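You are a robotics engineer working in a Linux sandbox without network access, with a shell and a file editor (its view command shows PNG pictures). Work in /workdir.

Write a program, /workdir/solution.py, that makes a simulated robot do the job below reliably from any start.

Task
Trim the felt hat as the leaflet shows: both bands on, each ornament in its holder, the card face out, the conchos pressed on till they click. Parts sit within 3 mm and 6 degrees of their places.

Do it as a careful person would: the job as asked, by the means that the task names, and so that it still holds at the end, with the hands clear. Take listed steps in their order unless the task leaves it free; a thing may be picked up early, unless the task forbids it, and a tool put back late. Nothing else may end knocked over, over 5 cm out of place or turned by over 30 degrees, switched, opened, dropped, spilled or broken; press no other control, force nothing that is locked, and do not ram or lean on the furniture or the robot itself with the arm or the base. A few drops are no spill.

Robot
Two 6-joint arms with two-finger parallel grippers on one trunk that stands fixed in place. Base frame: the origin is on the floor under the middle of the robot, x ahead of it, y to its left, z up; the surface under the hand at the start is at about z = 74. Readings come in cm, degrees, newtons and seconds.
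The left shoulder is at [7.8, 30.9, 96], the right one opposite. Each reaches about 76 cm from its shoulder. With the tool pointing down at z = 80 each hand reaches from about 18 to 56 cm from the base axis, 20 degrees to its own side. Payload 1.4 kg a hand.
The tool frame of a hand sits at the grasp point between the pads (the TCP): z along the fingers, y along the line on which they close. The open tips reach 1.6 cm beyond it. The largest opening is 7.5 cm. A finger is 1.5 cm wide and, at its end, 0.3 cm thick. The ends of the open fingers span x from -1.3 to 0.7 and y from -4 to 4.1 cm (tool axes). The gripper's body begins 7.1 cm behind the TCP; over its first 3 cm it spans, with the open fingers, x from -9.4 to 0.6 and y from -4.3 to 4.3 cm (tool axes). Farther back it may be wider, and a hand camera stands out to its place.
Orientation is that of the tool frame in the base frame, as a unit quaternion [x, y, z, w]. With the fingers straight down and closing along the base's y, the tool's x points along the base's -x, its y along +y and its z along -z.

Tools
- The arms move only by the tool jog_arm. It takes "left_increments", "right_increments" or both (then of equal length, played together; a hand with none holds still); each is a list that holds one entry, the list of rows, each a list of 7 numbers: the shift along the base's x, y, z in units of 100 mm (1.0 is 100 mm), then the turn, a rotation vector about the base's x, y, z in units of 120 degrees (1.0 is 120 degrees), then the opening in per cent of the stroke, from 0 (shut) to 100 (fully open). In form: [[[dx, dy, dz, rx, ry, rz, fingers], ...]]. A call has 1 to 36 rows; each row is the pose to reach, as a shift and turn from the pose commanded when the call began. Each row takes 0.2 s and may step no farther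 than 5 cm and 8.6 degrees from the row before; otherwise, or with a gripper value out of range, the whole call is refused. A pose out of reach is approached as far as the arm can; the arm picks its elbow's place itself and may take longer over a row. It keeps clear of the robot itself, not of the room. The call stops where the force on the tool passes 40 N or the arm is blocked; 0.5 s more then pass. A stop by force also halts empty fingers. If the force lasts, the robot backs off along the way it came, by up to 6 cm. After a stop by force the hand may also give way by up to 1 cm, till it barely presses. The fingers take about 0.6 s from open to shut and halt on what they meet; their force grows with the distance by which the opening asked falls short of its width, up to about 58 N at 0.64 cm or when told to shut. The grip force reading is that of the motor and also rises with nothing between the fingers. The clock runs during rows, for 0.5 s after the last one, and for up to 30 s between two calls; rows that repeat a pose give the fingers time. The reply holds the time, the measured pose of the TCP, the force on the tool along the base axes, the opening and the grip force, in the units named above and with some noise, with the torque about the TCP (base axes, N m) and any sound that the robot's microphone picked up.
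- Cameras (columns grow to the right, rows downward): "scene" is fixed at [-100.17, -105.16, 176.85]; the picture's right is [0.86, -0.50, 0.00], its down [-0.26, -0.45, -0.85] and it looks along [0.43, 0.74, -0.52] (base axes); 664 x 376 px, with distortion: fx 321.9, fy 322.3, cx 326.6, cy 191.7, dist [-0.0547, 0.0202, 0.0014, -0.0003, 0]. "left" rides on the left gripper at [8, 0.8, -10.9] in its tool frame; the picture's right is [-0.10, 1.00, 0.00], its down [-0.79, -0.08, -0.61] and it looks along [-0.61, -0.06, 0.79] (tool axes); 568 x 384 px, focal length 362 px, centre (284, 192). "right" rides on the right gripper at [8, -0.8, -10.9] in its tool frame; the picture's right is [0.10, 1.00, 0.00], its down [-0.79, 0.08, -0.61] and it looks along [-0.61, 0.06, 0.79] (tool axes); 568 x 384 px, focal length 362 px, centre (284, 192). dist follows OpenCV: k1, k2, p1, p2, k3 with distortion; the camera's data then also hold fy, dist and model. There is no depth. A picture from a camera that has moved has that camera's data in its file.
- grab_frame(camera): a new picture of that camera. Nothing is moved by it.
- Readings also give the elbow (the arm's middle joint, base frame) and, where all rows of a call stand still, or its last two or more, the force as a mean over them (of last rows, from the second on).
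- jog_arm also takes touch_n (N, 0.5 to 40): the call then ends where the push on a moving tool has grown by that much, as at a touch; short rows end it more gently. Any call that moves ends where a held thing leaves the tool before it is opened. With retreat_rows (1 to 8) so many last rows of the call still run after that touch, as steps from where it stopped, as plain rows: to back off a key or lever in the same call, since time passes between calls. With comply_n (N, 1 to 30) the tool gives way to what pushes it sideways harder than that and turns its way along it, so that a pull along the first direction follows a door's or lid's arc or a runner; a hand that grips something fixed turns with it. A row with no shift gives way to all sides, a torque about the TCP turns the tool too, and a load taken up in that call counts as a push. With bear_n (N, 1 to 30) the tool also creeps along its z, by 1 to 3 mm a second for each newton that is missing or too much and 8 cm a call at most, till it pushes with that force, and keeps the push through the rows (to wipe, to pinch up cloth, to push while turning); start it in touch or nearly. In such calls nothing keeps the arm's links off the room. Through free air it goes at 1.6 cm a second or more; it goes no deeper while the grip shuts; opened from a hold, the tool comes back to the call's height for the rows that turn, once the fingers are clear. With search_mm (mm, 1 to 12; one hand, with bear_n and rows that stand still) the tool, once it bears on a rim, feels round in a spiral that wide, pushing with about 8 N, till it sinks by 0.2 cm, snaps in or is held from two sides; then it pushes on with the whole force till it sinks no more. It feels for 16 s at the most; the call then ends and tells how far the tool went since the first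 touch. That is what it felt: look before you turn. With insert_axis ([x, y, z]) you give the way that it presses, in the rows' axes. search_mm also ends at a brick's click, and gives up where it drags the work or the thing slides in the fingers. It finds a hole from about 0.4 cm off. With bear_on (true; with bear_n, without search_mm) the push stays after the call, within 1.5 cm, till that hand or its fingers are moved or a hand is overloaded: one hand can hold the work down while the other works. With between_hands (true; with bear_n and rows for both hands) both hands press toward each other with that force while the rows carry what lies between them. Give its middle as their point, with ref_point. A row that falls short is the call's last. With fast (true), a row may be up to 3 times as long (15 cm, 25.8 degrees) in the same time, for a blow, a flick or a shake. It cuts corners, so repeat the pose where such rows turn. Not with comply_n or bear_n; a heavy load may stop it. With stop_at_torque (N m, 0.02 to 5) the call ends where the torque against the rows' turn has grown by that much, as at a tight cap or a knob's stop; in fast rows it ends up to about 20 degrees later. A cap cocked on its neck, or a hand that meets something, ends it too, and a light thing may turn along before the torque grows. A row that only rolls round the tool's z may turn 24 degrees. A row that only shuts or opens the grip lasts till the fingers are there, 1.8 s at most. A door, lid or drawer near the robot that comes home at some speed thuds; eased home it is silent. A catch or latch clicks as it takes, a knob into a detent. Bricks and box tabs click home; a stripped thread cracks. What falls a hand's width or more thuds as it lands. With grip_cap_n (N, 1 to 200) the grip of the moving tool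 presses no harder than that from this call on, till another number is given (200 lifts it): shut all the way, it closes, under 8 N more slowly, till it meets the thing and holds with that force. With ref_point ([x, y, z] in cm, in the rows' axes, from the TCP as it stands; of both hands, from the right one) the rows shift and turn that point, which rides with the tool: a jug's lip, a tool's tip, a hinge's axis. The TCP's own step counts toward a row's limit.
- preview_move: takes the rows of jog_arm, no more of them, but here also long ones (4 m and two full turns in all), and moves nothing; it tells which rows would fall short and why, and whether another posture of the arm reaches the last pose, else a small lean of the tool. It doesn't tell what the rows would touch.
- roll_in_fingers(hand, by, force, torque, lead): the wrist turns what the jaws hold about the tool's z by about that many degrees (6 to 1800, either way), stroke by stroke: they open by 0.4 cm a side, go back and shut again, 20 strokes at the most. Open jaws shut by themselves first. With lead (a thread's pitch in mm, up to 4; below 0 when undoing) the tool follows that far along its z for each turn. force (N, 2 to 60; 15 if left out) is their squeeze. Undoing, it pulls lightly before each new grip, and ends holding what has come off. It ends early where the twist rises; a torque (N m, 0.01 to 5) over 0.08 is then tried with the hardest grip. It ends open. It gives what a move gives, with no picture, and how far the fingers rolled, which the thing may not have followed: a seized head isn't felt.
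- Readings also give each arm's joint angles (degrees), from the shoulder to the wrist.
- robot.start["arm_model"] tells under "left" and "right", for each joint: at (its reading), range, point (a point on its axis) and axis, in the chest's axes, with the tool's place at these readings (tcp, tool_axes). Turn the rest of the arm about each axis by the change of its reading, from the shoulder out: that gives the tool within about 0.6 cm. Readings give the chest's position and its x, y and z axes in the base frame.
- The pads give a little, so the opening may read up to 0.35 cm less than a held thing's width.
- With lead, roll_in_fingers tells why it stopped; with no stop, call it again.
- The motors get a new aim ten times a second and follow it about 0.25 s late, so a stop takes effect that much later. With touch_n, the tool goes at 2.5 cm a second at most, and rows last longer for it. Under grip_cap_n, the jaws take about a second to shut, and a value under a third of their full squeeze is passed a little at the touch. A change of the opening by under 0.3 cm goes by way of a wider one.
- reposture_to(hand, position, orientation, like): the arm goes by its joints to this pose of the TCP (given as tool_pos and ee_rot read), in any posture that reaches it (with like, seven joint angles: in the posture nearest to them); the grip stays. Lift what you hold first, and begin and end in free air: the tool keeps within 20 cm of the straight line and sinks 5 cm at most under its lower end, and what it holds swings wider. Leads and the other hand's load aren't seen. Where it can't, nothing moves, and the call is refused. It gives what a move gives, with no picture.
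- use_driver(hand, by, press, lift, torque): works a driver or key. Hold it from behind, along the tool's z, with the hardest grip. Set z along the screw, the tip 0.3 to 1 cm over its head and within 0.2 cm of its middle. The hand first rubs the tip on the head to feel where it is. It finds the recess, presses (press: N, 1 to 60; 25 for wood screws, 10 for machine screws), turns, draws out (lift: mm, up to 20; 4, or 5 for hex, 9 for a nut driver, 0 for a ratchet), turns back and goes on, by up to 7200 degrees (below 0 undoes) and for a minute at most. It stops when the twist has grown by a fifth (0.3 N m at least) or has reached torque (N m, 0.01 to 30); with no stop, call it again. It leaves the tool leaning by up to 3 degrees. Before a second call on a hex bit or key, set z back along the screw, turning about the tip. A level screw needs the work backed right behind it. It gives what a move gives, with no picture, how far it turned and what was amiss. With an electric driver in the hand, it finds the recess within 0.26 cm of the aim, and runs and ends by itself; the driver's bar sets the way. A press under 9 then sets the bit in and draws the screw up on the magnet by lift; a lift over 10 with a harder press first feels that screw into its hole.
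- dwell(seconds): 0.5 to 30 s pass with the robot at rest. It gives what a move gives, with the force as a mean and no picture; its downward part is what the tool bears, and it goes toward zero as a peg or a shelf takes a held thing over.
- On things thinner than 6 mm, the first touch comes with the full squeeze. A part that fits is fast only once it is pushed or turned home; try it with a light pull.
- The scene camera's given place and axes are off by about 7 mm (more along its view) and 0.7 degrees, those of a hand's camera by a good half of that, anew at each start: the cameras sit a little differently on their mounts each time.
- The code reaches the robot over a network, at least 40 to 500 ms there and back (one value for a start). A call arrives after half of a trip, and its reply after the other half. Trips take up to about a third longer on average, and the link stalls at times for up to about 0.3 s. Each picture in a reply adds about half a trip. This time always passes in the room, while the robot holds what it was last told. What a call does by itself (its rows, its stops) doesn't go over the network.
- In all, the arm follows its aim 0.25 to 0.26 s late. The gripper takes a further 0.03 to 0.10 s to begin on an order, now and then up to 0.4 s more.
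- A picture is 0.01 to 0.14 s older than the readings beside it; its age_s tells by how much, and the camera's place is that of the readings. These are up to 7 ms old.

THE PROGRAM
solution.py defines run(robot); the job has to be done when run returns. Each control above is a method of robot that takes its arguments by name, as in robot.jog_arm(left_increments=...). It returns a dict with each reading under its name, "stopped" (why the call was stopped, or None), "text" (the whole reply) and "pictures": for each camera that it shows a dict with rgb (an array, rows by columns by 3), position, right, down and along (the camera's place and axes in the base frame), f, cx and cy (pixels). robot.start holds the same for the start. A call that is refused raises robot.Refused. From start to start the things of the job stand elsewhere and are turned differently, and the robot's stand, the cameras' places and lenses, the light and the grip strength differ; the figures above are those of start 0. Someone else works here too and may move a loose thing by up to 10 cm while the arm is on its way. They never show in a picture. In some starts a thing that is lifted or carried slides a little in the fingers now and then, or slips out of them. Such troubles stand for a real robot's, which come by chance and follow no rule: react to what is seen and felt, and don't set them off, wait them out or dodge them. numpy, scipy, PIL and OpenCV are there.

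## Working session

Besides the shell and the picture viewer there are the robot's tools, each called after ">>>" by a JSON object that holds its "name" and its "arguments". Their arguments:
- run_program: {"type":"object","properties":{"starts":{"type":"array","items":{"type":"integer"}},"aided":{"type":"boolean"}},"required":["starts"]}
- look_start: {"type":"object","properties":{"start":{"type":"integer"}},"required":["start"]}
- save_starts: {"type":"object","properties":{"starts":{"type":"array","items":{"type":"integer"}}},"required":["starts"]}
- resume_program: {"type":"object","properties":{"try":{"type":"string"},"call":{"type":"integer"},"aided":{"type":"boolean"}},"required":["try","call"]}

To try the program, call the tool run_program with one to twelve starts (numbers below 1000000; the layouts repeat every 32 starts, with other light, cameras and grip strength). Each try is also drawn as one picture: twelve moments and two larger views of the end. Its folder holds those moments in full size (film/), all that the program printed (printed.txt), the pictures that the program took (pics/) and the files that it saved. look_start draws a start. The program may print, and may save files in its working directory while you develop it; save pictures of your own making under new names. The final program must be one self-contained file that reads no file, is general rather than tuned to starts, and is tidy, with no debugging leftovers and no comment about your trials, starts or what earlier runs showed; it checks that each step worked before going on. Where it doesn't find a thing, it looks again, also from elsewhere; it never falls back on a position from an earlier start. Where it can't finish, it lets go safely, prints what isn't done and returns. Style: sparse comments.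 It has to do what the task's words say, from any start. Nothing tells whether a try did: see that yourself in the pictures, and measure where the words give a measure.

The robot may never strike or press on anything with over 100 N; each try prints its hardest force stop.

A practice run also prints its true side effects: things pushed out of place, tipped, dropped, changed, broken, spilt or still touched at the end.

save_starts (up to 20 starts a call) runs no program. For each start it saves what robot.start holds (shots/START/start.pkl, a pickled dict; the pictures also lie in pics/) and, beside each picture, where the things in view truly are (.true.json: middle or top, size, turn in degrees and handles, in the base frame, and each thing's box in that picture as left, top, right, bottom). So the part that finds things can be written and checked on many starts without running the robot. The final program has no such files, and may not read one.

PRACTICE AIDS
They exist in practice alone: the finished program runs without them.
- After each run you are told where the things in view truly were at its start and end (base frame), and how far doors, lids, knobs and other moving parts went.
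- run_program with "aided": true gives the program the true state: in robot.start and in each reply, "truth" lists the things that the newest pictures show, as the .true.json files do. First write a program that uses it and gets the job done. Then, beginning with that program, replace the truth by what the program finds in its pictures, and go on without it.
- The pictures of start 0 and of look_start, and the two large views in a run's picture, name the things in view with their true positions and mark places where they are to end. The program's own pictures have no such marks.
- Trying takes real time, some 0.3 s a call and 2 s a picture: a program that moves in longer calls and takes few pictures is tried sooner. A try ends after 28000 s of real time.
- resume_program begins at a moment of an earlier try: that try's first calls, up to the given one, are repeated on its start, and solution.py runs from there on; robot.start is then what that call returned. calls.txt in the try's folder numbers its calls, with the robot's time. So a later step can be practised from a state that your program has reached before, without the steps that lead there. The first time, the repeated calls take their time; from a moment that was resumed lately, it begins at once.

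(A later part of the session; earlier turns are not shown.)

>>> {"name": "run_program", "arguments": {"starts": [166,169,174,181,184,185,190,172,175,183,180,171], "aided": true}}

```text
start 166: the program ran to its end; ended at 1204 s after 819 calls; force stops 0; side effects: none; picture: runs/033_start166/film.png
truly, at the start (base frame, cm): western felt hat middle [37.5, -14.0, 79.6], turned -90.0 degrees; leather hat band middle [26.0, 30.2, 76.2], turned 94.0 degrees; turquoise bead hat band middle [26.6, -44.4, 76.0], turned -92.0 degrees; barred pheasant feather middle [43.5, 19.9, 82.6], turned -91.0 degrees; teal feather middle [43.6, 8.3, 82.0], turned -91.0 degrees; red feather middle [43.7, 25.7, 81.4], turned -91.0 degrees; dried button flower middle [43.5, 14.2, 80.3], turned -91.0 degrees; heart hat pick middle [43.1, -41.9, 78.5], turned -92.0 degrees; small playing card middle [43.0, -36.2, 77.8], turned -92.0 degrees; silver concho middle [61.4, 24.3, 74.5], turned -119.0 degrees; silver concho middle [40.2, 6.7, 75.3], turned -31.0 degrees; hat trimming leaflet middle [65.6, -12.4, 87.3], turned -92.0 degrees; hat pick board middle [31.0, -44.6, 75.5], turned -92.0 degrees; feather board middle [31.8, 17.3, 75.9], turned -91.0 degrees
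truly, at the end (base frame, cm): western felt hat middle [37.9, -13.8, 79.6], turned -90.0 degrees; leather hat band middle [37.4, -13.8, 75.9], turned -91.0 degrees; turquoise bead hat band middle [37.9, -13.8, 77.7], turned -91.0 degrees; barred pheasant feather middle [35.5, -3.3, 82.6], turned -108.0 degrees; teal feather middle [32.3, -4.3, 81.9], turned -104.0 degrees; red feather middle [30.0, -7.3, 81.4], turned -99.0 degrees; dried button flower middle [28.7, -10.3, 80.3], turned -95.0 degrees; star hat pick middle [30.0, -19.6, 78.7], turned -83.0 degrees; heart hat pick middle [32.3, -22.4, 78.5], turned -75.0 degrees; daisy hat pick middle [35.4, -24.2, 78.6], turned -72.0 degrees; small playing card middle [28.2, -14.1, 77.8], turned -91.0 degrees; silver concho middle [38.0, -27.6, 75.1], turned 103.0 degrees; silver concho middle [42.4, -26.7, 75.1], turned -159.0 degrees; silver concho middle [33.5, -26.7, 75.1], turned 151.0 degrees; hat pick board middle [31.1, -44.6, 75.5], turned -92.0 degrees; feather board middle [31.8, 17.3, 75.9], turned -91.0 degrees
not done [] 1204

start 169: the program ran to its end; ended at 1630 s after 2936 calls; force stops 0; side effects: none; picture: runs/033_start169/film.png
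truly, at the start (base frame, cm): western felt hat middle [39.3, -9.6, 79.6], turned -88.0 degrees; leather hat band middle [27.0, 24.2, 76.2], turned -83.0 degrees; turquoise bead hat band middle [27.9, -40.7, 76.0], turned -90.0 degrees; barred pheasant feather middle [44.2, 24.0, 82.6], turned -91.0 degrees; teal feather middle [44.3, 12.4, 82.0], turned -91.0 degrees; red feather middle [44.3, 29.8, 81.4], turned -91.0 degrees; dried button flower middle [44.2, 18.2, 80.3], turned -91.0 degrees; star hat pick middle [44.4, -49.1, 78.7], turned -89.0 degrees; heart hat pick middle [44.3, -37.5, 78.5], turned -89.0 degrees; daisy hat pick middle [44.3, -43.3, 78.6], turned -89.0 degrees; small playing card middle [44.0, -31.9, 77.8], turned -90.0 degrees; silver concho middle [44.7, 41.7, 74.5], turned -13.0 degrees; hat pick board middle [32.4, -40.7, 75.5], turned -90.0 degrees; feather board middle [32.5, 21.3, 75.9], turned -91.0 degrees
truly, at the end (base frame, cm): western felt hat middle [39.2, -11.2, 79.6], turned -88.0 degrees; leather hat band middle [38.6, -11.3, 75.9], turned -88.0 degrees; turquoise bead hat band middle [39.1, -11.2, 77.7], turned -88.0 degrees; barred pheasant feather middle [36.4, -0.6, 82.6], turned -106.0 degrees; teal feather middle [33.4, -2.6, 82.0], turned -101.0 degrees; red feather middle [31.3, -5.4, 81.4], turned -96.0 degrees; dried button flower middle [29.8, -8.2, 80.3], turned -93.0 degrees; star hat pick middle [31.6, -17.5, 78.7], turned -80.0 degrees; heart hat pick middle [34.0, -20.2, 78.5], turned -76.0 degrees; daisy hat pick middle [37.3, -21.8, 78.6], turned -70.0 degrees; silver concho middle [39.7, -25.0, 75.1], turned 21.0 degrees; silver concho middle [35.2, -24.3, 75.1], turned -81.0 degrees; silver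 concho middle [44.1, -24.0, 75.1], turned -1.0 degrees; hat pick board middle [32.4, -40.7, 75.5], turned -90.0 degrees; feather board middle [32.5, 21.3, 75.9], turned -91.0 degrees
1860 874 FAILED concho 3 the concho 3 is not where it was
2569 1093 FAILED concho 3 the hat is not where it was
not done [] 1629

start 174: the program ran to its end; ended at 1396 s after 1111 calls; force stops 0; side effects: none; picture: runs/033_start174/film.png
truly, at the start (base frame, cm): western felt hat middle [35.6, -9.5, 79.6], turned -91.0 degrees; leather hat band middle [28.3, 22.9, 76.2], turned -86.0 degrees; turquoise bead hat band middle [28.6, -41.2, 76.0], turned -86.0 degrees; barred pheasant feather middle [43.3, 27.2, 82.6], turned -86.0 degrees; teal feather middle [44.5, 15.7, 82.0], turned -86.0 degrees; red feather middle [42.9, 33.0, 81.4], turned -86.0 degrees; dried button flower middle [43.8, 21.5, 80.3], turned -86.0 degrees; star hat pick middle [45.5, -48.6, 78.7], turned -86.0 degrees; heart hat pick middle [44.8, -37.1, 78.5], turned -86.0 degrees; daisy hat pick middle [45.2, -42.8, 78.6], turned -86.0 degrees; small playing card middle [44.2, -31.4, 77.8], turned -86.0 degrees; silver concho middle [46.7, 33.7, 75.1], turned -65.0 degrees; silver concho middle [41.4, 12.3, 75.3], turned 98.0 degrees; silver concho middle [47.7, 27.0, 74.9], turned 66.0 degrees; feather board middle [31.9, 23.6, 75.9], turned -86.0 degrees; hat pick board middle [33.0, -40.9, 75.5], turned -86.0 degrees
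truly, at the end (base frame, cm): western felt hat middle [35.6, -9.7, 79.6], turned -91.0 degrees; leather hat band middle [35.1, -9.7, 75.9], turned -91.0 degrees; turquoise bead hat band middle [35.6, -9.7, 77.7], turned -91.0 degrees; barred pheasant feather middle [33.3, 0.4, 82.6], turned -108.0 degrees; teal feather middle [30.1, -0.3, 81.9], turned -104.0 degrees; red feather middle [28.2, -3.2, 81.4], turned -100.0 degrees; dried button flower middle [26.6, -6.2, 80.3], turned -96.0 degrees; star hat pick middle [27.7, -15.5, 78.7], turned -84.0 degrees; heart hat pick middle [29.9, -18.3, 78.5], turned -79.0 degrees; daisy hat pick middle [33.2, -20.0, 78.6], turned -73.0 degrees; small playing card middle [25.9, -9.9, 77.8], turned -91.0 degrees; silver concho middle [35.3, -23.5, 75.1], turned 23.0 degrees; silver concho middle [30.9, -22.5, 75.1], turned 112.0 degrees; silver concho middle [39.8, -22.6, 75.1], turned -62.0 degrees; hat pick board middle [33.1, -40.9, 75.5], turned -86.0 degrees; feather board middle [32.0, 23.6, 75.9], turned -86.0 degrees
427 561 FAILED concho 1 a concho does not click on
not done [] 1395

start 181: the program ran to its end; ended at 1269 s after 773 calls; force stops 0; side effects: none; picture: runs/033_start181/film.png
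truly, at the start (base frame, cm): western felt hat middle [45.4, -8.4, 79.6], turned 178.0 degrees; leather hat band middle [37.2, 22.0, 76.2], turned -90.0 degrees; turquoise bead hat band middle [38.4, -38.3, 76.0], turned -93.0 degrees; barred pheasant feather middle [52.6, 25.2, 82.6], turned -90.0 degrees; teal feather middle [52.9, 13.6, 82.0], turned -90.0 degrees; red feather middle [52.6, 31.0, 81.4], turned -90.0 degrees; star hat pick middle [54.3, -47.8, 78.7], turned -93.0 degrees; heart hat pick middle [55.0, -36.3, 78.5], turned -93.0 degrees; daisy hat pick middle [54.6, -42.0, 78.6], turned -93.0 degrees; silver concho middle [52.1, 39.4, 74.5], turned -144.0 degrees; hat pick board middle [42.9, -38.6, 75.5], turned -93.0 degrees; feather board middle [41.0, 22.4, 75.9], turned -90.0 degrees
truly, at the end (base frame, cm): western felt hat middle [43.9, -8.3, 79.6], turned -88.0 degrees; leather hat band middle [43.4, -8.4, 75.9], turned -87.0 degrees; turquoise bead hat band middle [43.9, -8.3, 77.7], turned -86.0 degrees; barred pheasant feather middle [40.8, 1.5, 82.6], turned -104.0 degrees; teal feather middle [37.7, 0.7, 81.9], turned -100.0 degrees; red feather middle [36.2, -2.5, 81.4], turned -96.0 degrees; dried button flower middle [34.8, -5.5, 80.3], turned -91.0 degrees; star hat pick middle [36.5, -14.7, 78.7], turned -79.0 degrees; heart hat pick middle [39.1, -17.5, 78.5], turned -74.0 degrees; daisy hat pick middle [42.3, -19.0, 78.6], turned -68.0 degrees; small playing card middle [34.5, -9.5, 77.8], turned -87.0 degrees; silver concho middle [39.9, -21.3, 75.1], turned 80.0 degrees; silver concho middle [48.7, -21.0, 75.1], turned -101.0 degrees; silver concho middle [44.3, -22.1, 75.1], turned -5.0 degrees; hat pick board middle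 [39.3, -37.1, 75.5], turned -88.0 degrees; feather board middle [41.0, 22.3, 75.9], turned -90.0 degrees
571 929 FAILED daisy the pick board is not where it was
not done [] 1268

start 184: the program ran to its end; ended at 1759 s after 1090 calls; force stops 0; side effects: none; picture: runs/033_start184/film.png
truly, at the start (base frame, cm): western felt hat middle [47.1, -18.0, 79.6], turned -93.0 degrees; leather hat band middle [37.0, 14.6, 76.2], turned -93.0 degrees; turquoise bead hat band middle [36.4, -50.5, 76.0], turned -87.0 degrees; barred pheasant feather middle [52.5, 17.0, 82.6], turned -93.0 degrees; teal feather middle [52.2, 5.4, 82.0], turned -93.0 degrees; red feather middle [52.8, 22.8, 81.4], turned -93.0 degrees; dried button flower middle [52.2, 11.3, 80.3], turned -93.0 degrees; star hat pick middle [53.2, -58.2, 78.7], turned -87.0 degrees; heart hat pick middle [52.7, -46.6, 78.5], turned -87.0 degrees; daisy hat pick middle [52.9, -52.4, 78.6], turned -87.0 degrees; small playing card middle [52.2, -41.0, 77.8], turned -87.0 degrees; hat pick board middle [40.9, -50.3, 75.5], turned -87.0 degrees; feather board middle [40.7, 14.8, 75.9], turned -93.0 degrees
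truly, at the end (base frame, cm): western felt hat middle [44.4, -15.6, 79.6], turned -93.0 degrees; leather hat band middle [43.9, -15.7, 75.9], turned -90.0 degrees; turquoise bead hat band middle [44.4, -15.4, 77.7], turned -92.0 degrees; dried button flower middle [35.3, -12.0, 80.3], turned -95.0 degrees; star hat pick middle [36.7, -21.6, 78.7], turned -80.0 degrees; heart hat pick middle [38.8, -24.4, 78.5], turned -77.0 degrees; daisy hat pick middle [42.1, -25.6, 77.3], turned -64.0 degrees; small playing card middle [34.9, -16.1, 77.8], turned -91.0 degrees; silver concho middle [48.2, -28.7, 75.1], turned -108.0 degrees; silver concho middle [43.7, -29.4, 75.1], turned -57.0 degrees; silver concho middle [39.3, -28.2, 75.1], turned -98.0 degrees; hat pick board middle [40.8, -50.3, 75.5], turned -87.0 degrees; feather board middle [40.3, 14.7, 75.9], turned -93.0 degrees
418 707 FAILED concho 3 a concho is not where it was
425 720 FAILED concho 3 a concho is not where it was
431 734 FAILED concho 3 a concho is not where it was
437 748 FAILED concho 3 a concho is not where it was
443 762 FAILED concho 3 a concho is not where it was
771 1357 FAILED pheasant the pheasant is not where it was
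778 1375 FAILED pheasant a place is out of reach
785 1393 FAILED pheasant a place is out of reach
not done [] 1758

start 185: the program ran to its end; ended at 1411 s after 710 calls; force stops 0; side effects: none; picture: runs/033_start185/film.png
truly, at the start (base frame, cm): western felt hat middle [47.6, -13.1, 79.6], turned -90.0 degrees; leather hat band middle [37.8, 20.3, 76.2], turned -91.0 degrees; turquoise bead hat band middle [38.3, -45.2, 76.0], turned -94.0 degrees; barred pheasant feather middle [53.2, 23.3, 82.6], turned -91.0 degrees; teal feather middle [53.3, 11.7, 82.0], turned -91.0 degrees; dried button flower middle [53.2, 17.5, 80.3], turned -91.0 degrees; heart hat pick middle [54.9, -43.3, 78.5], turned -94.0 degrees; daisy hat pick middle [54.5, -49.1, 78.6], turned -94.0 degrees; small playing card middle [55.1, -37.7, 77.8], turned -94.0 degrees; silver concho middle [27.9, -14.6, 74.5], turned -166.0 degrees; silver concho middle [29.0, -6.6, 74.5], turned -119.0 degrees; feather board middle [41.5, 20.6, 75.9], turned -91.0 degrees; hat pick board middle [42.8, -45.5, 75.5], turned -94.0 degrees
truly, at the end (base frame, cm): western felt hat middle [47.7, -12.9, 79.6], turned -90.0 degrees; leather hat band middle [47.3, -12.9, 75.9], turned -88.0 degrees; turquoise bead hat band middle [47.8, -12.9, 77.7], turned -90.0 degrees; barred pheasant feather middle [44.7, -3.0, 82.6], turned -107.0 degrees; teal feather middle [41.4, -4.1, 81.9], turned -101.0 degrees; red feather middle [39.8, -6.2, 81.4], turned -97.0 degrees; dried button flower middle [38.5, -9.9, 80.3], turned -92.0 degrees; star hat pick middle [40.1, -19.0, 78.7], turned -81.0 degrees; heart hat pick middle [42.7, -21.8, 78.5], turned -75.0 degrees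; daisy hat pick middle [45.9, -23.3, 78.6], turned -69.0 degrees; small playing card middle [38.5, -13.7, 77.8], turned -88.0 degrees; silver concho middle [43.3, -25.8, 75.1], turned -28.0 degrees; silver concho middle [47.8, -26.7, 75.1], turned -169.0 degrees; hat pick board middle [42.8, -45.5, 75.5], turned -94.0 degrees; feather board middle [41.3, 20.7, 75.9], turned -91.0 degrees
not done [] 1411

start 190: the program ran to its end; ended at 1076 s after 668 calls; force stops 0; side effects: none; picture: runs/033_start190/film.png
truly, at the start (base frame, cm): western felt hat middle [44.1, -9.6, 79.6], turned -87.0 degrees; leather hat band middle [33.8, 22.6, 76.2], turned -90.0 degrees; turquoise bead hat band middle [30.5, -41.7, 76.0], turned -88.0 degrees; barred pheasant feather middle [49.1, 25.8, 82.6], turned -90.0 degrees; teal feather middle [49.4, 14.2, 82.0], turned -90.0 degrees; red feather middle [49.2, 31.6, 81.4], turned -90.0 degrees; dried button flower middle [49.2, 20.0, 80.3], turned -90.0 degrees; star hat pick middle [47.3, -49.5, 78.7], turned -87.0 degrees; heart hat pick middle [46.8, -37.9, 78.5], turned -88.0 degrees; daisy hat pick middle [47.1, -43.7, 78.6], turned -87.0 degrees; small playing card middle [46.3, -32.3, 77.8], turned -88.0 degrees; silver concho middle [45.1, 39.9, 74.5], turned 19.0 degrees; silver concho middle [38.0, 43.1, 74.5], turned 177.0 degrees; hat pick board middle [35.0, -41.5, 75.5], turned -88.0 degrees; feather board middle [37.5, 23.0, 75.9], turned -90.0 degrees
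truly, at the end (base frame, cm): western felt hat middle [44.1, -9.2, 79.6], turned -87.0 degrees; leather hat band middle [43.5, -9.4, 75.9], turned -85.0 degrees; turquoise bead hat band middle [43.9, -9.3, 77.7], turned -87.0 degrees; barred pheasant feather middle [40.4, 0.7, 82.6], turned -102.0 degrees; teal feather middle [37.4, -0.5, 81.9], turned -97.0 degrees; red feather middle [35.9, -3.7, 81.4], turned -93.0 degrees; dried button flower middle [34.9, -6.9, 80.3], turned -90.0 degrees; star hat pick middle [36.9, -16.0, 78.7], turned -77.0 degrees; heart hat pick middle [39.4, -18.5, 78.5], turned -72.0 degrees; daisy hat pick middle [42.8, -20.0, 78.6], turned -67.0 degrees; small playing card middle [34.8, -10.7, 77.8], turned -85.0 degrees; silver concho middle [44.8, -23.0, 75.1], turned 72.0 degrees; silver concho middle [40.3, -22.3, 75.1], turned -141.0 degrees; hat pick board middle [35.1, -41.5, 75.5], turned -88.0 degrees; feather board middle [37.5, 23.0, 75.9], turned -90.0 degrees
not done [] 1076

start 172: the program ran to its end; ended at 1171 s after 705 calls; force stops 0; side effects: none; picture: runs/033_start172/film.png
truly, at the start (base frame, cm): western felt hat middle [48.0, -8.6, 79.6], turned -87.0 degrees; leather hat band middle [37.1, 25.5, 76.2], turned -98.0 degrees; turquoise bead hat band middle [37.7, -39.6, 76.0], turned -91.0 degrees; barred pheasant feather middle [52.7, 26.4, 82.6], turned -98.0 degrees; teal feather middle [51.4, 14.9, 82.0], turned -98.0 degrees; red feather middle [53.6, 32.2, 81.4], turned -98.0 degrees; star hat pick middle [54.0, -48.4, 78.7], turned -91.0 degrees; heart hat pick middle [54.2, -36.8, 78.5], turned -91.0 degrees; daisy hat pick middle [54.1, -42.6, 78.6], turned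 -91.0 degrees; small playing card middle [54.1, -31.1, 77.8], turned -91.0 degrees; silver concho middle [52.4, 37.1, 75.0], turned 145.0 degrees; hat pick board middle [42.2, -39.7, 75.5], turned -91.0 degrees; feather board middle [40.8, 25.3, 75.9], turned -98.0 degrees
truly, at the end (base frame, cm): western felt hat middle [47.9, -8.9, 79.6], turned -88.0 degrees; leather hat band middle [47.3, -9.1, 75.9], turned -88.0 degrees; turquoise bead hat band middle [48.0, -9.0, 77.7], turned -86.0 degrees; barred pheasant feather middle [44.9, 1.1, 82.6], turned -105.0 degrees; teal feather middle [41.7, 0.0, 81.9], turned -101.0 degrees; red feather middle [40.2, -2.5, 81.4], turned -95.0 degrees; dried button flower middle [38.9, -6.1, 80.3], turned -93.0 degrees; star hat pick middle [40.3, -15.6, 78.7], turned -81.0 degrees; heart hat pick middle [42.7, -18.0, 78.5], turned -77.0 degrees; daisy hat pick middle [46.1, -19.9, 78.6], turned -70.0 degrees; small playing card middle [38.5, -9.9, 77.8], turned -88.0 degrees; silver concho middle [44.0, -22.0, 75.1], turned -24.0 degrees; silver concho middle [48.5, -22.7, 75.1], turned 92.0 degrees; hat pick board middle [42.3, -39.7, 75.5], turned -91.0 degrees; feather board middle [40.8, 25.3, 75.9], turned -98.0 degrees
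not done [] 1171

start 175: the program ran to its end; ended at 1270 s after 696 calls; force stops 0; side effects: none; picture: runs/033_start175/film.png
truly, at the start (base frame, cm): western felt hat middle [42.7, -14.1, 79.6], turned -90.0 degrees; leather hat band middle [35.1, 15.6, 76.2], turned -93.0 degrees; turquoise bead hat band middle [33.5, -44.7, 76.0], turned -92.0 degrees; barred pheasant feather middle [49.1, 20.8, 82.6], turned -90.0 degrees; teal feather middle [49.4, 9.2, 82.0], turned -90.0 degrees; dried button flower middle [49.2, 15.0, 80.3], turned -90.0 degrees; star hat pick middle [49.5, -53.7, 78.7], turned -92.0 degrees; heart hat pick middle [50.0, -42.2, 78.5], turned -92.0 degrees; daisy hat pick middle [49.8, -48.0, 78.6], turned -92.0 degrees; small playing card middle [49.9, -36.5, 77.8], turned -92.0 degrees; silver concho middle [32.5, 35.2, 74.5], turned 83.0 degrees; silver concho middle [53.2, 11.0, 75.0], turned -80.0 degrees; hat pick board middle [38.0, -44.8, 75.5], turned -92.0 degrees; feather board middle [37.5, 18.0, 75.9], turned -90.0 degrees
truly, at the end (base frame, cm): western felt hat middle [42.9, -14.0, 79.6], turned -89.0 degrees; leather hat band middle [42.3, -13.9, 75.9], turned -89.0 degrees; turquoise bead hat band middle [42.8, -14.0, 77.7], turned -92.0 degrees; barred pheasant feather middle [39.8, -3.9, 82.6], turned -108.0 degrees; teal feather middle [36.9, -4.6, 81.9], turned -102.0 degrees; red feather middle [35.1, -7.6, 81.4], turned -98.0 degrees; dried button flower middle [33.9, -10.7, 80.3], turned -95.0 degrees; star hat pick middle [35.1, -20.0, 78.7], turned -82.0 degrees; heart hat pick middle [37.5, -22.7, 78.5], turned -77.0 degrees; daisy hat pick middle [40.6, -24.5,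 78.6], turned -71.0 degrees; small playing card middle [33.4, -14.5, 77.8], turned -90.0 degrees; silver concho middle [38.6, -26.9, 75.1], turned 3.0 degrees; silver concho middle [43.0, -27.8, 75.1], turned 39.0 degrees; hat pick board middle [38.0, -44.8, 75.5], turned -92.0 degrees; feather board middle [37.5, 18.0, 75.9], turned -90.0 degrees
not done [] 1270

start 183: the program ran to its end; ended at 1215 s after 732 calls; force stops 0; side effects: none; picture: runs/033_start183/film.png
truly, at the start (base frame, cm): western felt hat middle [41.9, -13.1, 79.6], turned -88.0 degrees; leather hat band middle [31.4, 17.9, 76.2], turned 93.0 degrees; turquoise bead hat band middle [31.3, -47.0, 76.0], turned -82.0 degrees; barred pheasant feather middle [49.1, 20.8, 82.6], turned -90.0 degrees; teal feather middle [49.4, 9.2, 82.0], turned -90.0 degrees; red feather middle [49.2, 26.6, 81.4], turned -90.0 degrees; dried button flower middle [49.2, 15.0, 80.3], turned -90.0 degrees; star hat pick middle [48.7, -53.2, 78.7], turned -82.0 degrees; heart hat pick middle [47.2, -41.8, 78.5], turned -82.0 degrees; daisy hat pick middle [47.9, -47.5, 78.6], turned -82.0 degrees; small playing card middle [46.2, -36.2, 77.8], turned -82.0 degrees; silver concho middle [45.0, 35.8, 74.5], turned 52.0 degrees; silver concho middle [50.2, 35.1, 74.5], turned 111.0 degrees; feather board middle [37.5, 18.0, 75.9], turned -90.0 degrees; hat pick board middle [35.8, -46.4, 75.5], turned -82.0 degrees
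truly, at the end (base frame, cm): western felt hat middle [41.9, -13.2, 79.6], turned -88.0 degrees; leather hat band middle [41.3, -13.4, 75.9], turned -89.0 degrees; turquoise bead hat band middle [41.9, -13.2, 77.7], turned -84.0 degrees; barred pheasant feather middle [39.0, -3.4, 82.6], turned -107.0 degrees; teal feather middle [35.9, -4.1, 81.9], turned -101.0 degrees; red feather middle [34.1, -7.4, 81.4], turned -97.0 degrees; dried button flower middle [32.4, -10.1, 80.3], turned -93.0 degrees; star hat pick middle [34.3, -19.5, 78.7], turned -81.0 degrees; heart hat pick middle [36.7, -22.2, 78.5], turned -76.0 degrees; daisy hat pick middle [40.0, -23.9, 78.6], turned -71.0 degrees; small playing card middle [32.2, -14.2, 77.8], turned -89.0 degrees; silver concho middle [37.9, -26.2, 75.1], turned 4.0 degrees; silver concho middle [42.4, -27.0, 75.1], turned 74.0 degrees; hat pick board middle [35.8, -46.4, 75.5], turned -82.0 degrees; feather board middle [37.5, 18.0, 75.9], turned -90.0 degrees
34 160 FAILED leather band the leather band is not where it was
not done [] 1215

start 180: the program ran to its end; ended at 1505 s after 907 calls; force stops 0; side effects: none; picture: runs/033_start180/film.png
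truly, at the start (base frame, cm): western felt hat middle [43.2, -21.2, 79.6], turned -4.0 degrees; leather hat band middle [38.8, 12.6, 76.2], turned -90.0 degrees; turquoise bead hat band middle [38.0, -51.0, 76.0], turned -90.0 degrees; barred pheasant feather middle [54.1, 15.8, 82.6], turned -90.0 degrees; teal feather middle [54.4, 4.2, 82.0], turned -90.0 degrees; red feather middle [54.2, 21.6, 81.4], turned -90.0 degrees; dried button flower middle [54.2, 10.0, 80.3], turned -90.0 degrees; star hat pick middle [54.4, -59.5, 78.7], turned -90.0 degrees; heart hat pick middle [54.5, -48.0, 78.5], turned -90.0 degrees; daisy hat pick middle [54.5, -53.7, 78.6], turned -90.0 degrees; small playing card middle [54.2, -42.3, 77.8], turned -90.0 degrees; silver concho middle [35.7, 26.8, 74.5], turned -116.0 degrees; silver concho middle [62.4, -1.4, 74.5], turned -73.0 degrees; silver concho middle [50.4, -2.5, 74.5], turned -4.0 degrees; hat pick board middle [42.5, -51.0, 75.5], turned -90.0 degrees; feather board middle [42.5, 13.0, 75.9], turned -90.0 degrees
truly, at the end (base frame, cm): western felt hat middle [35.9, -27.2, 79.6], turned -72.0 degrees; leather hat band middle [35.4, -27.5, 75.9], turned -74.0 degrees; turquoise bead hat band middle [36.0, -27.2, 77.7], turned -73.0 degrees; barred pheasant feather middle [52.2, 7.4, 74.2], turned -171.0 degrees; teal feather middle [27.7, -20.8, 81.9], turned -88.0 degrees; red feather middle [27.1, -23.4, 81.4], turned -87.0 degrees; dried button flower middle [26.2, -26.8, 80.3], turned -87.0 degrees; star hat pick middle [29.8, -35.6, 78.7], turned -73.0 degrees; heart hat pick middle [33.3, -37.6, 78.5], turned -59.0 degrees; daisy hat pick middle [36.6, -38.4, 78.6], turned -56.0 degrees; small playing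 card middle [26.7, -30.5, 77.8], turned -74.0 degrees; silver concho middle [35.5, -40.8, 75.1], turned -50.0 degrees; silver concho middle [44.1, -38.1, 75.0], turned -24.0 degrees; silver concho middle [40.0, -40.3, 75.1], turned 45.0 degrees; hat pick board middle [40.1, -55.4, 75.5], turned -84.0 degrees; feather board middle [35.1, 26.5, 75.9], turned -141.0 degrees
383 632 FAILED concho 1 a concho does not click on
673 1015 FAILED daisy the pick board is not where it was
889 1423 FAILED pheasant the hat is not where it was
899 1477 FAILED pheasant a place is out of reach
900 1483 FAILED pheasant a place is out of reach
900 1483 FAILED pheasant a place is out of reach
900 1483 FAILED pheasant a place is out of reach
not done [('pheasant', 'a place is out of reach')] 1504

start 171: the program ran to its end; ended at 555 s after 200 calls; force stops 0; side effects: none; picture: runs/033_start171/film.png
truly, at the start (base frame, cm): western felt hat middle [34.9, -4.8, 79.6], turned 5.0 degrees; leather hat band middle [28.8, 27.6, 76.2], turned -90.0 degrees; turquoise bead hat band middle [25.0, -35.1, 76.0], turned -91.0 degrees; barred pheasant feather middle [44.1, 30.8, 82.6], turned -90.0 degrees; teal feather middle [44.4, 19.2, 82.0], turned -90.0 degrees; red feather middle [44.2, 36.6, 81.4], turned -90.0 degrees; star hat pick middle [41.3, -43.8, 78.7], turned -90.0 degrees; heart hat pick middle [41.4, -32.2, 78.5], turned -90.0 degrees; daisy hat pick middle [41.3, -38.0, 78.6], turned -90.0 degrees; small playing card middle [41.2, -26.6, 77.8], turned -91.0 degrees; silver concho middle [29.3, 32.7, 75.3], turned -90.0 degrees; silver concho middle [42.7, 44.4, 74.5], turned -31.0 degrees; silver concho middle [49.2, 40.5, 74.5], turned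 -160.0 degrees; hat pick board middle [29.5, -35.2, 75.5], turned -91.0 degrees; feather board middle [32.5, 28.0, 75.9], turned -90.0 degrees
truly, at the end (base frame, cm): western felt hat middle [32.5, -4.6, 79.6], turned -81.0 degrees; leather hat band middle [32.0, -4.7, 75.9], turned -85.0 degrees; turquoise bead hat band middle [24.9, -35.2, 76.0], turned -91.0 degrees; barred pheasant feather middle [44.1, 30.8, 82.6], turned -90.0 degrees; teal feather middle [44.4, 19.2, 82.0], turned -90.0 degrees; red feather middle [44.2, 36.6, 81.4], turned -90.0 degrees; star hat pick middle [41.3, -43.8, 78.7], turned -90.0 degrees; heart hat pick middle [41.4, -32.3, 78.5], turned -90.0 degrees; daisy hat pick middle [41.3, -38.0, 78.6], turned -90.0 degrees; small playing card middle [41.2, -26.6, 77.8], turned -91.0 degrees; hat pick board middle [29.4, -35.2, 75.5], turned -91.0 degrees; feather board middle [32.5, 28.0, 75.9], turned -90.0 degrees
198 538 FAILED leather band the leather band is not seated
198 538 FAILED leather band no hand can bring the leather band to the hat
198 538 FAILED leather band no hand can bring the leather band to the hat
198 538 FAILED leather band no hand can bring the leather band to the hat
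198 538 FAILED leather band no hand can bring the leather band to the hat
not done [('leather band', 'no hand can bring the leather band to the hat'), ('bead band', 'None'), ('card', 'None'), ('concho 1', 'None'), ('concho 2', 'None'), ('concho 3', 'None'), ('star', 'None'), ('heart', 'None'), ('daisy', 'None'), ('flower', 'None'), ('red', 'None'), ('teal', 'None'), ('pheasant', 'None')] 555
```

```bash
cd /workdir; cp -r dev/src dev/src_033; sed -n '/DONE teal/,$p' runs/033_start180/trace.txt | cut -c1-240; echo; grep -v "^\[.*\] drag" runs/033_start171/trace.txt | cut -c1-220 | tail -42
```

```text
[868 1381s] DONE teal | [-9.42 -5.78  7.4 ] -12.00 5 74.70
[870 1390s] sight pheasant feather 29/30 pheasan 42/70 [-27.47   6.61   0.11  -2.49   0.82  19.52] | [-34.45  11.76   8.1 ] 2.00 2 74.80
[870 1390s] plan pheasant 3.87 -0.00 20.00 10.10 0 0 0.00 | [-34.45  11.76   8.1 ] 2.00 2 74.80
[873 1398s] take pheasant feather 26/26 pheasan 0/16 | [-34.45  11.76   8.1 ] 2.00 2 74.80
[876 1401s] take pheasant feather 23/23 pheasan 0/19 | [-34.45  11.76   8.1 ] 2.00 2 74.80
[884 1412s] grip pheasant 0.10 [ 0.02 -0.02 -0.06  0.45  0.38  0.01] | [-34.46  12.25   8.1 ] 2.00 3 74.80
[887 1417s] tip pheasant [289.24 128.73] 1.02 | [-34.53   8.45   9.5 ] 2.00 5 76.20
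[889 1423s] FAILED pheasant the hat is not where it was | [-21.9    9.89  11.8 ] -35.00 8 78.40
[896 1463s] found hat [ 36.28 -27.36  74.  ] -73.80 | ((35.90 -27.20 79.60) -72.00 0 (74.00 85.20))
[899 1477s] check leather band leather 75/108 pick bo 0/82 hat 52/58 [ 0.    0.01 -0.06  0.16 -0.09 -1.2 ] | ((35.40 -27.50 75.90) -74.00 0 (74.50 77.30))
[899 1477s] FAILED pheasant a place is out of reach | [-19.88  -4.11  16.1 ] 164.00 54 85.00
[900 1483s] FAILED pheasant a place is out of reach | [-19.88  -4.11  21.1 ] 163.00 54 90.00
[900 1483s] FAILED pheasant a place is out of reach | [-19.88  -4.11  21.1 ] 163.00 54 90.00
[900 1483s] FAILED pheasant a place is out of reach | [-19.88  -4.11  21.1 ] 163.00 54 90.00

[63 234s] look None hat 28/33
[78 259s] stroke right -54.95 -88.55 [35.56 -5.07] True ((34.00 -6.00 79.60) -80.00 0 (74.00 85.20))
[84 273s] found hat [34.05 -6.03 74.  ] -80.44 | ((34.00 -6.00 79.60) -80.00 0 (74.00 85.20))
[86 279s] studs 0.18 0 pick bo 26/26 hat 76/87
[89 291s] look None hat 17/23
[96 303s] stroke left -80.55 -89.73 [34.7  -4.86] True ((31.80 -3.40 79.60) -99.00 0 (74.00 85.20))
[102 321s] found hat [31.86 -3.64 74.  ] -99.04 | ((31.80 -3.40 79.60) -99.00 0 (74.00 85.20))
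[105 330s] studs 0.17 0 pick bo 21/21 hat 69/85
[108 337s] look None pick bo 0/11 hat 26/35
[116 352s] stroke right -99.07 -89.93 [35.22 -4.98] True ((31.50 -5.70 79.60) -82.00 0 (74.00 85.20))
[122 366s] found hat [31.63 -5.72 74.  ] -82.27 | ((31.50 -5.70 79.60) -82.00 0 (74.00 85.20))
[124 372s] studs 0.19 0 pick bo 32/32 hat 73/90
[127 387s] look None hat 18/24
[135 400s] stroke left -82.42 -82.23 [34.93 -4.98] True ((30.10 -2.80 79.60) -101.00 0 (74.00 85.20))
[141 418s] found hat [30.32 -3.04 74.  ] -101.12 | ((30.10 -2.80 79.60) -101.00 0 (74.00 85.20))
[144 424s] studs 0.15 0 pick bo 15/15 hat 71/89
[147 432s] look None pick bo 0/12 hat 27/35
[157 449s] stroke right -100.85 -89.85 [34.97 -5.01] True ((30.60 -5.70 79.60) -81.00 0 (74.00 85.20))
[163 462s] found hat [30.88 -5.29 73.99] -63.66 | ((30.60 -5.70 79.60) -81.00 0 (74.00 85.20))
[165 469s] studs 0.17 341 pick bo 24/24 hat 49/90
[165 469s] DONE hat | ((30.60 -5.70 79.60) -81.00 0 (74.00 85.20))
[168 479s] plan leather band left [-1.91  8.18  2.93] -170.14 7.80 (0.08 1.82) | ((28.80 27.60 76.20) -90.00 0 (74.80 77.60))
[170 483s] take leather band feather 28/41 leather 50/64 | ((28.80 27.60 76.20) -90.00 0 (74.80 77.60))
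[172 486s] take leather band feather 26/37 leather 34/48 | ((28.80 27.60 76.20) -90.00 0 (74.80 77.60))
[178 497s] grip leather band 0.30 [ 0.01 -0.    0.01 -0.21 -0.21 -0.01] | ((29.10 27.20 76.20) -87.00 0 (74.80 77.60))
[180 499s] refit leather band (0.00 0) [0. 0. 0. 0. 0. 0.] | ((29.20 27.20 80.30) -87.00 0 (78.80 81.80))
[182 509s] look leather band hat 16/21 | ((29.70 -6.00 88.10) -78.00 2 (86.30 89.90))
[182 509s] refit leather band (0.00 0) [0. 0. 0. 0. 0. 0.] | ((29.70 -6.00 88.10) -78.00 2 (86.30 89.90))
[185 513s] look leather band hat 15/20 | ((29.90 -6.40 87.30) -77.00 1 (85.70 88.90))
[185 513s] refit leather band (0.00 0) [0. 0. 0. 0. 0. 0.] | ((29.90 -6.40 87.30) -77.00 1 (85.70 88.90))
[188 517s] look leather band hat 14/19 | ((30.00 -6.30 84.80) -77.00 1 (83.20 86.50))
[188 517s] refit leather band (0.00 0) [0. 0. 0. 0. 0. 0.] | ((30.00 -6.30 84.80) -77.00 1 (83.20 86.50))
[191 523s] look leather band hat 14/20 | ((30.40 -6.20 82.00) -77.00 1 (80.40 83.60))
[191 523s] refit leather band (0.00 0) [0. 0. 0. 0. 0. 0.] | ((30.40 -6.20 82.00) -77.00 1 (80.40 83.60))
[192 525s] release leather band 5.40 [-0.04  0.35  4.86 -0.11  0.53 -0.31] | ((30.50 -6.10 80.60) -78.00 1 (78.80 82.30))
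[198 538s] check leather band leather 0/167 pick bo 62/75 hat 0/83 [0. 0. 0. 0. 0. 0.] | ((32.00 -4.70 75.90) -85.00 0 (74.50 77.30))
[198 538s] check leather band None [0. 0. 0. 0. 0. 0.] | ((32.00 -4.70 75.90) -85.00 0 (74.50 77.30))
[198 538s] FAILED leather band the leather band is not seated | ((32.00 -4.70 75.90) -85.00 0 (74.50 77.30))
[198 538s] FAILED leather band no hand can bring the leather band to the hat | ((32.00 -4.70 75.90) -85.00 0 (74.50 77.30))
[198 538s] FAILED leather band no hand can bring the leather band to the hat | ((32.00 -4.70 75.90) -85.00 0 (74.50 77.30))
[198 538s] FAILED leather band no hand can bring the leather band to the hat | ((32.00 -4.70 75.90) -85.00 0 (74.50 77.30))
[198 538s] FAILED leather band no hand can bring the leather band to the hat | ((32.00 -4.70 75.90) -85.00 0 (74.50 77.30))
```

```bash
cd /workdir; sed -n '/DONE teal/,$p' runs/033_start184/trace.txt | cut -c1-220 | head -70
```

```text
[752 1312s] DONE teal | [-8.5  -5.45  7.4 ] -13.00 4 74.70
[754 1323s] sight pheasant feather 39/41 pheasan 46/68 hat 21/21 [-24.61   3.64   0.1   -2.9    0.79  14.49] | [-32.7    8.05   8.1 ] -3.00 2 74.80
[754 1323s] plan pheasant 5.78 -0.00 20.00 9.00 0 0 0.00 | [-32.7    8.05   8.1 ] -3.00 2 74.80
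[757 1332s] take pheasant feather 25/25 pheasan 0/10 | [-32.7    8.05   8.1 ] -3.00 2 74.80
[760 1336s] take pheasant feather 22/22 pheasan 0/10 | [-32.7    8.05   8.1 ] -3.00 2 74.80
[769 1354s] grip pheasant 0.00 [-4.82  1.93  5.74 -6.34 -9.36 -2.91] | [-32.3    8.65   8.  ] -1.00 5 74.70
[771 1357s] FAILED pheasant the pheasant is not where it was | [-32.9    8.15   8.1 ] -1.00 2 74.80
[775 1365s] sight pheasant feather 39/41 pheasan 48/68 hat 21/23 [-24.46   3.66   0.1   -3.35  -2.35  15.02] | [-32.9    8.15   8.1 ] -1.00 2 74.80
[775 1365s] plan pheasant 6.34 -0.00 15.00 12.10 0 25 0.00 | [-32.9    8.15   8.1 ] -1.00 2 74.80
[778 1375s] take pheasant feather 34/34 pheasan 16/25 | [-32.9    8.15   8.1 ] -1.00 2 74.80
[778 1375s] FAILED pheasant a place is out of reach | [-32.9    8.15   8.1 ] -1.00 2 74.80
[782 1384s] sight pheasant feather 34/35 pheasan 49/68 hat 20/21 [-24.46   3.67   0.1   -2.82  -2.19  14.4 ] | [-32.9    8.15   8.1 ] -1.00 2 74.80
[782 1384s] plan pheasant 6.24 -0.00 15.00 12.10 0 25 0.00 | [-32.9    8.15   8.1 ] -1.00 2 74.80
[785 1393s] take pheasant feather 41/41 pheasan 16/19 | [-32.9    8.15   8.1 ] -1.00 2 74.80
[785 1393s] FAILED pheasant a place is out of reach | [-32.9    8.15   8.1 ] -1.00 2 74.80
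[788 1401s] sight pheasant feather 32/33 pheasan 52/68 hat 19/19 [-24.47   3.68   0.1   -1.06  -1.73  15.25] | [-32.9    8.15   8.1 ] -1.00 2 74.80
[788 1401s] plan pheasant 2.74 -0.00 5.00 9.00 0 0 0.00 | [-32.9    8.15   8.1 ] -1.00 2 74.80
[791 1410s] take pheasant feather 29/29 pheasan 15/28 | [-32.9    8.15   8.1 ] -1.00 2 74.80
[793 1413s] take pheasant feather 28/28 pheasan 16/26 | [-32.9    8.15   8.1 ] -1.00 2 74.80
[802 1426s] grip pheasant 0.09 [ 0.    0.09  0.14  0.   -0.37 -0.2 ] | [-32.9    8.35   8.1 ] -1.00 1 74.80
[805 1432s] tip pheasant [286.99 106.36] 1.41 | [-32.6    4.15  10.8 ] -2.00 2 77.50
[807 1436s] look pheasant feather 53/54 leather 14/29 hat 48/50 | [-11.8   -3.55  12.9 ] -18.00 1 79.60
[807 1436s] tip pheasant [286.99 106.86] 1.12 | [-11.8   -3.55  12.9 ] -18.00 1 79.60
[809 1439s] look pheasant feather 48/50 leather 13/27 hat 43/48 | [-11.6   -3.15  11.9 ] -17.00 1 78.60
[809 1439s] tip pheasant [286.99 106.86] 1.14 | [-11.6   -3.15  11.9 ] -17.00 1 78.60
[812 1443s] look pheasant feather 30/30 leather 14/29 hat 44/48 | [-10.8   -2.65  11.  ] -17.00 1 77.70
[819 1453s] peck pheasant (0 0) 0 [ 0.11  0.05 -1.23] | [-10.7   -2.75   9.2 ] -18.00 1 75.90
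[820 1453s] look pheasant feather 13/13 leather 13/28 hat 40/45 | [-10.7   -2.75   9.2 ] -18.00 1 75.90
[820 1453s] in pheasant [ 0.19  0.06 -1.14] | [-10.7   -2.75   9.2 ] -18.00 1 75.90
[824 1459s] release pheasant [ 0.11  0.08  0.23 -0.33  0.08  0.03] | [-10.7   -2.75   8.1 ] -18.00 1 74.80
[829 1472s] sight pheasant feather 42/42 pheasan 58/80 leather 19/29 hat 23/29 [ 0.14 -0.12 -0.01 -1.55 -4.96  1.03] | [-11.1   -2.65   8.1 ] -16.00 5 74.70
[829 1472s] DONE pheasant | [-11.1   -2.65   8.1 ] -16.00 5 74.70
[833 1486s] spot [66.84 11.44 74.  ] 0.00 29
[837 1494s] inspect concho 3 ((49 0) (47 0)) [66.95 11.45 74.  ] ([66.6 12.4 74.5] 0)
[904 1498s] plan drag concho 3 left (1.74) [-4.76  2.75  0.  ] 42 (90 0 (42 31.50))
[907 1531s] over concho 3 concho  28/42 [66.72 11.5  74.  ] [69.13 10.05 76.17] ([66.6 12.4 74.5] 0)
[910 1533s] over concho 3 concho  25/42 [66.69 11.53 74.01] [68.88 10.18 75.55] ([66.6 12.4 74.5] 0)
[912 1535s] over concho 3 concho  18/27 [66.71 11.53 74.01] [68.8  10.22 74.15] ([66.6 12.4 74.5] 0)
[919 1556s] inspect concho 3 ((50 0) (49 0)) [65.13 12.43 74.  ] ([64.9 13.3 74.5] 0)
[923 1566s] inspect concho 3 ((46 0) (49 0)) [65.2 12.5 74. ] ([64.9 13.3 74.5] 0)
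[984 1570s] plan drag concho 3 left (1.31) [-3.03  1.75  0.  ] 35 (90 0 (35 35))
[988 1601s] over concho 3 concho  19/41 [65.16 12.43 74.  ] [67.37 11.43 76.25] ([64.9 13.3 74.5] 0)
[990 1602s] over concho 3 concho  22/40 [65.16 12.4  74.  ] [67.38 11.27 75.58] ([64.9 13.3 74.5] 0)
[992 1604s] over concho 3 concho  20/38 [65.12 12.42 74.  ] [67.3  11.1  74.39] ([64.9 13.3 74.5] 0)
[999 1625s] inspect concho 3 ((49 0) (46 0)) [62.84 13.68 74.  ] ([62.7 14.5 74.5] 0)
[1012 1628s] fetch concho 3 3.04 left 38.00
[1015 1636s] take concho 3 concho  30/42
[1017 1638s] take concho 3 concho  31/42
[1026 1649s] grip concho 3 2.27 [ 0.18  0.03  0.06 -0.38  0.59  0.29]
[1028 1651s] refit concho 3 (0.00 0) [0. 0. 0. 0. 0. 0.]
[1033 1654s] relay concho 3 0.00 left [26. -8. 74.]
[1036 1667s] refit concho 3 (0.00 0) [0. 0. 0. 0. 0. 0.]
[1046 1690s] take concho 3 leather 44/60 hat 13/16 concho  22/40
[1048 1693s] take concho 3 leather 36/48 hat 13/15 concho  22/40
[1055 1703s] grip concho 3 2.27 [ 0.01  0.07  0.12 -0.27  0.47 -0.01]
[1057 1705s] refit concho 3 (27.50 24) [-0.15  0.01 -0.11  0.27  0.49 -0.  ]
[1060 1719s] look concho 3 pick bo 20/25 hat 34/39
[1060 1719s] refit concho 3 (26.25 28) [ 0.04  0.01 -0.14 -0.08 -0.02  0.  ]
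[1062 1721s] look concho 3 pick bo 17/17 hat 27/32
[1062 1721s] refit concho 3 (31.25 26) [ 0.03 -0.   -0.04 -0.07  0.03  0.  ]
[1065 1725s] look concho 3 pick bo 0/13 hat 27/29
[1065 1725s] refit concho 3 (36.25 29) [ 0.02  0.   -0.02 -0.16  0.08  0.  ]
[1070 1732s] press 0.15 [-0.01  0.13  0.49] (6.30 -0.10 2.10)  ([12.77  4.67  1.4 ] 1)
[1071 1733s] press -0.35 [-0.02  0.09  0.39] (-5.40 -0.40 5.50)  ([12.77  4.67  1.4 ] 1)
[1072 1734s] press -0.85 [0.   0.08 0.32] (-7.10 0.50 7.90)  ([12.77  4.67  1.4 ] 1)
[1073 1735s] press -1.35 [-0.03  0.09  0.28] (-7.00 0.30 9.50)  ([12.77  4.77  1.4 ] 1)
[1074 1736s] press -1.85 [-0.01  0.1   0.26] (-6.30 0.00 11.20)  ([12.77  4.77  1.4 ] 1)
[1075 1737s] press -2.35 [-0.05  0.12  0.24] (-4.90 -0.40 11.90)  ([12.67  4.77  1.4 ] 1)
[1076 1738s] press -2.85 [-0.02  0.13  0.18] (-6.40 -0.50 15.10)  ([12.67  4.77  1.4 ] 1)
[1079 1741s] look concho 3 pick bo 14/14 hat 27/31
```

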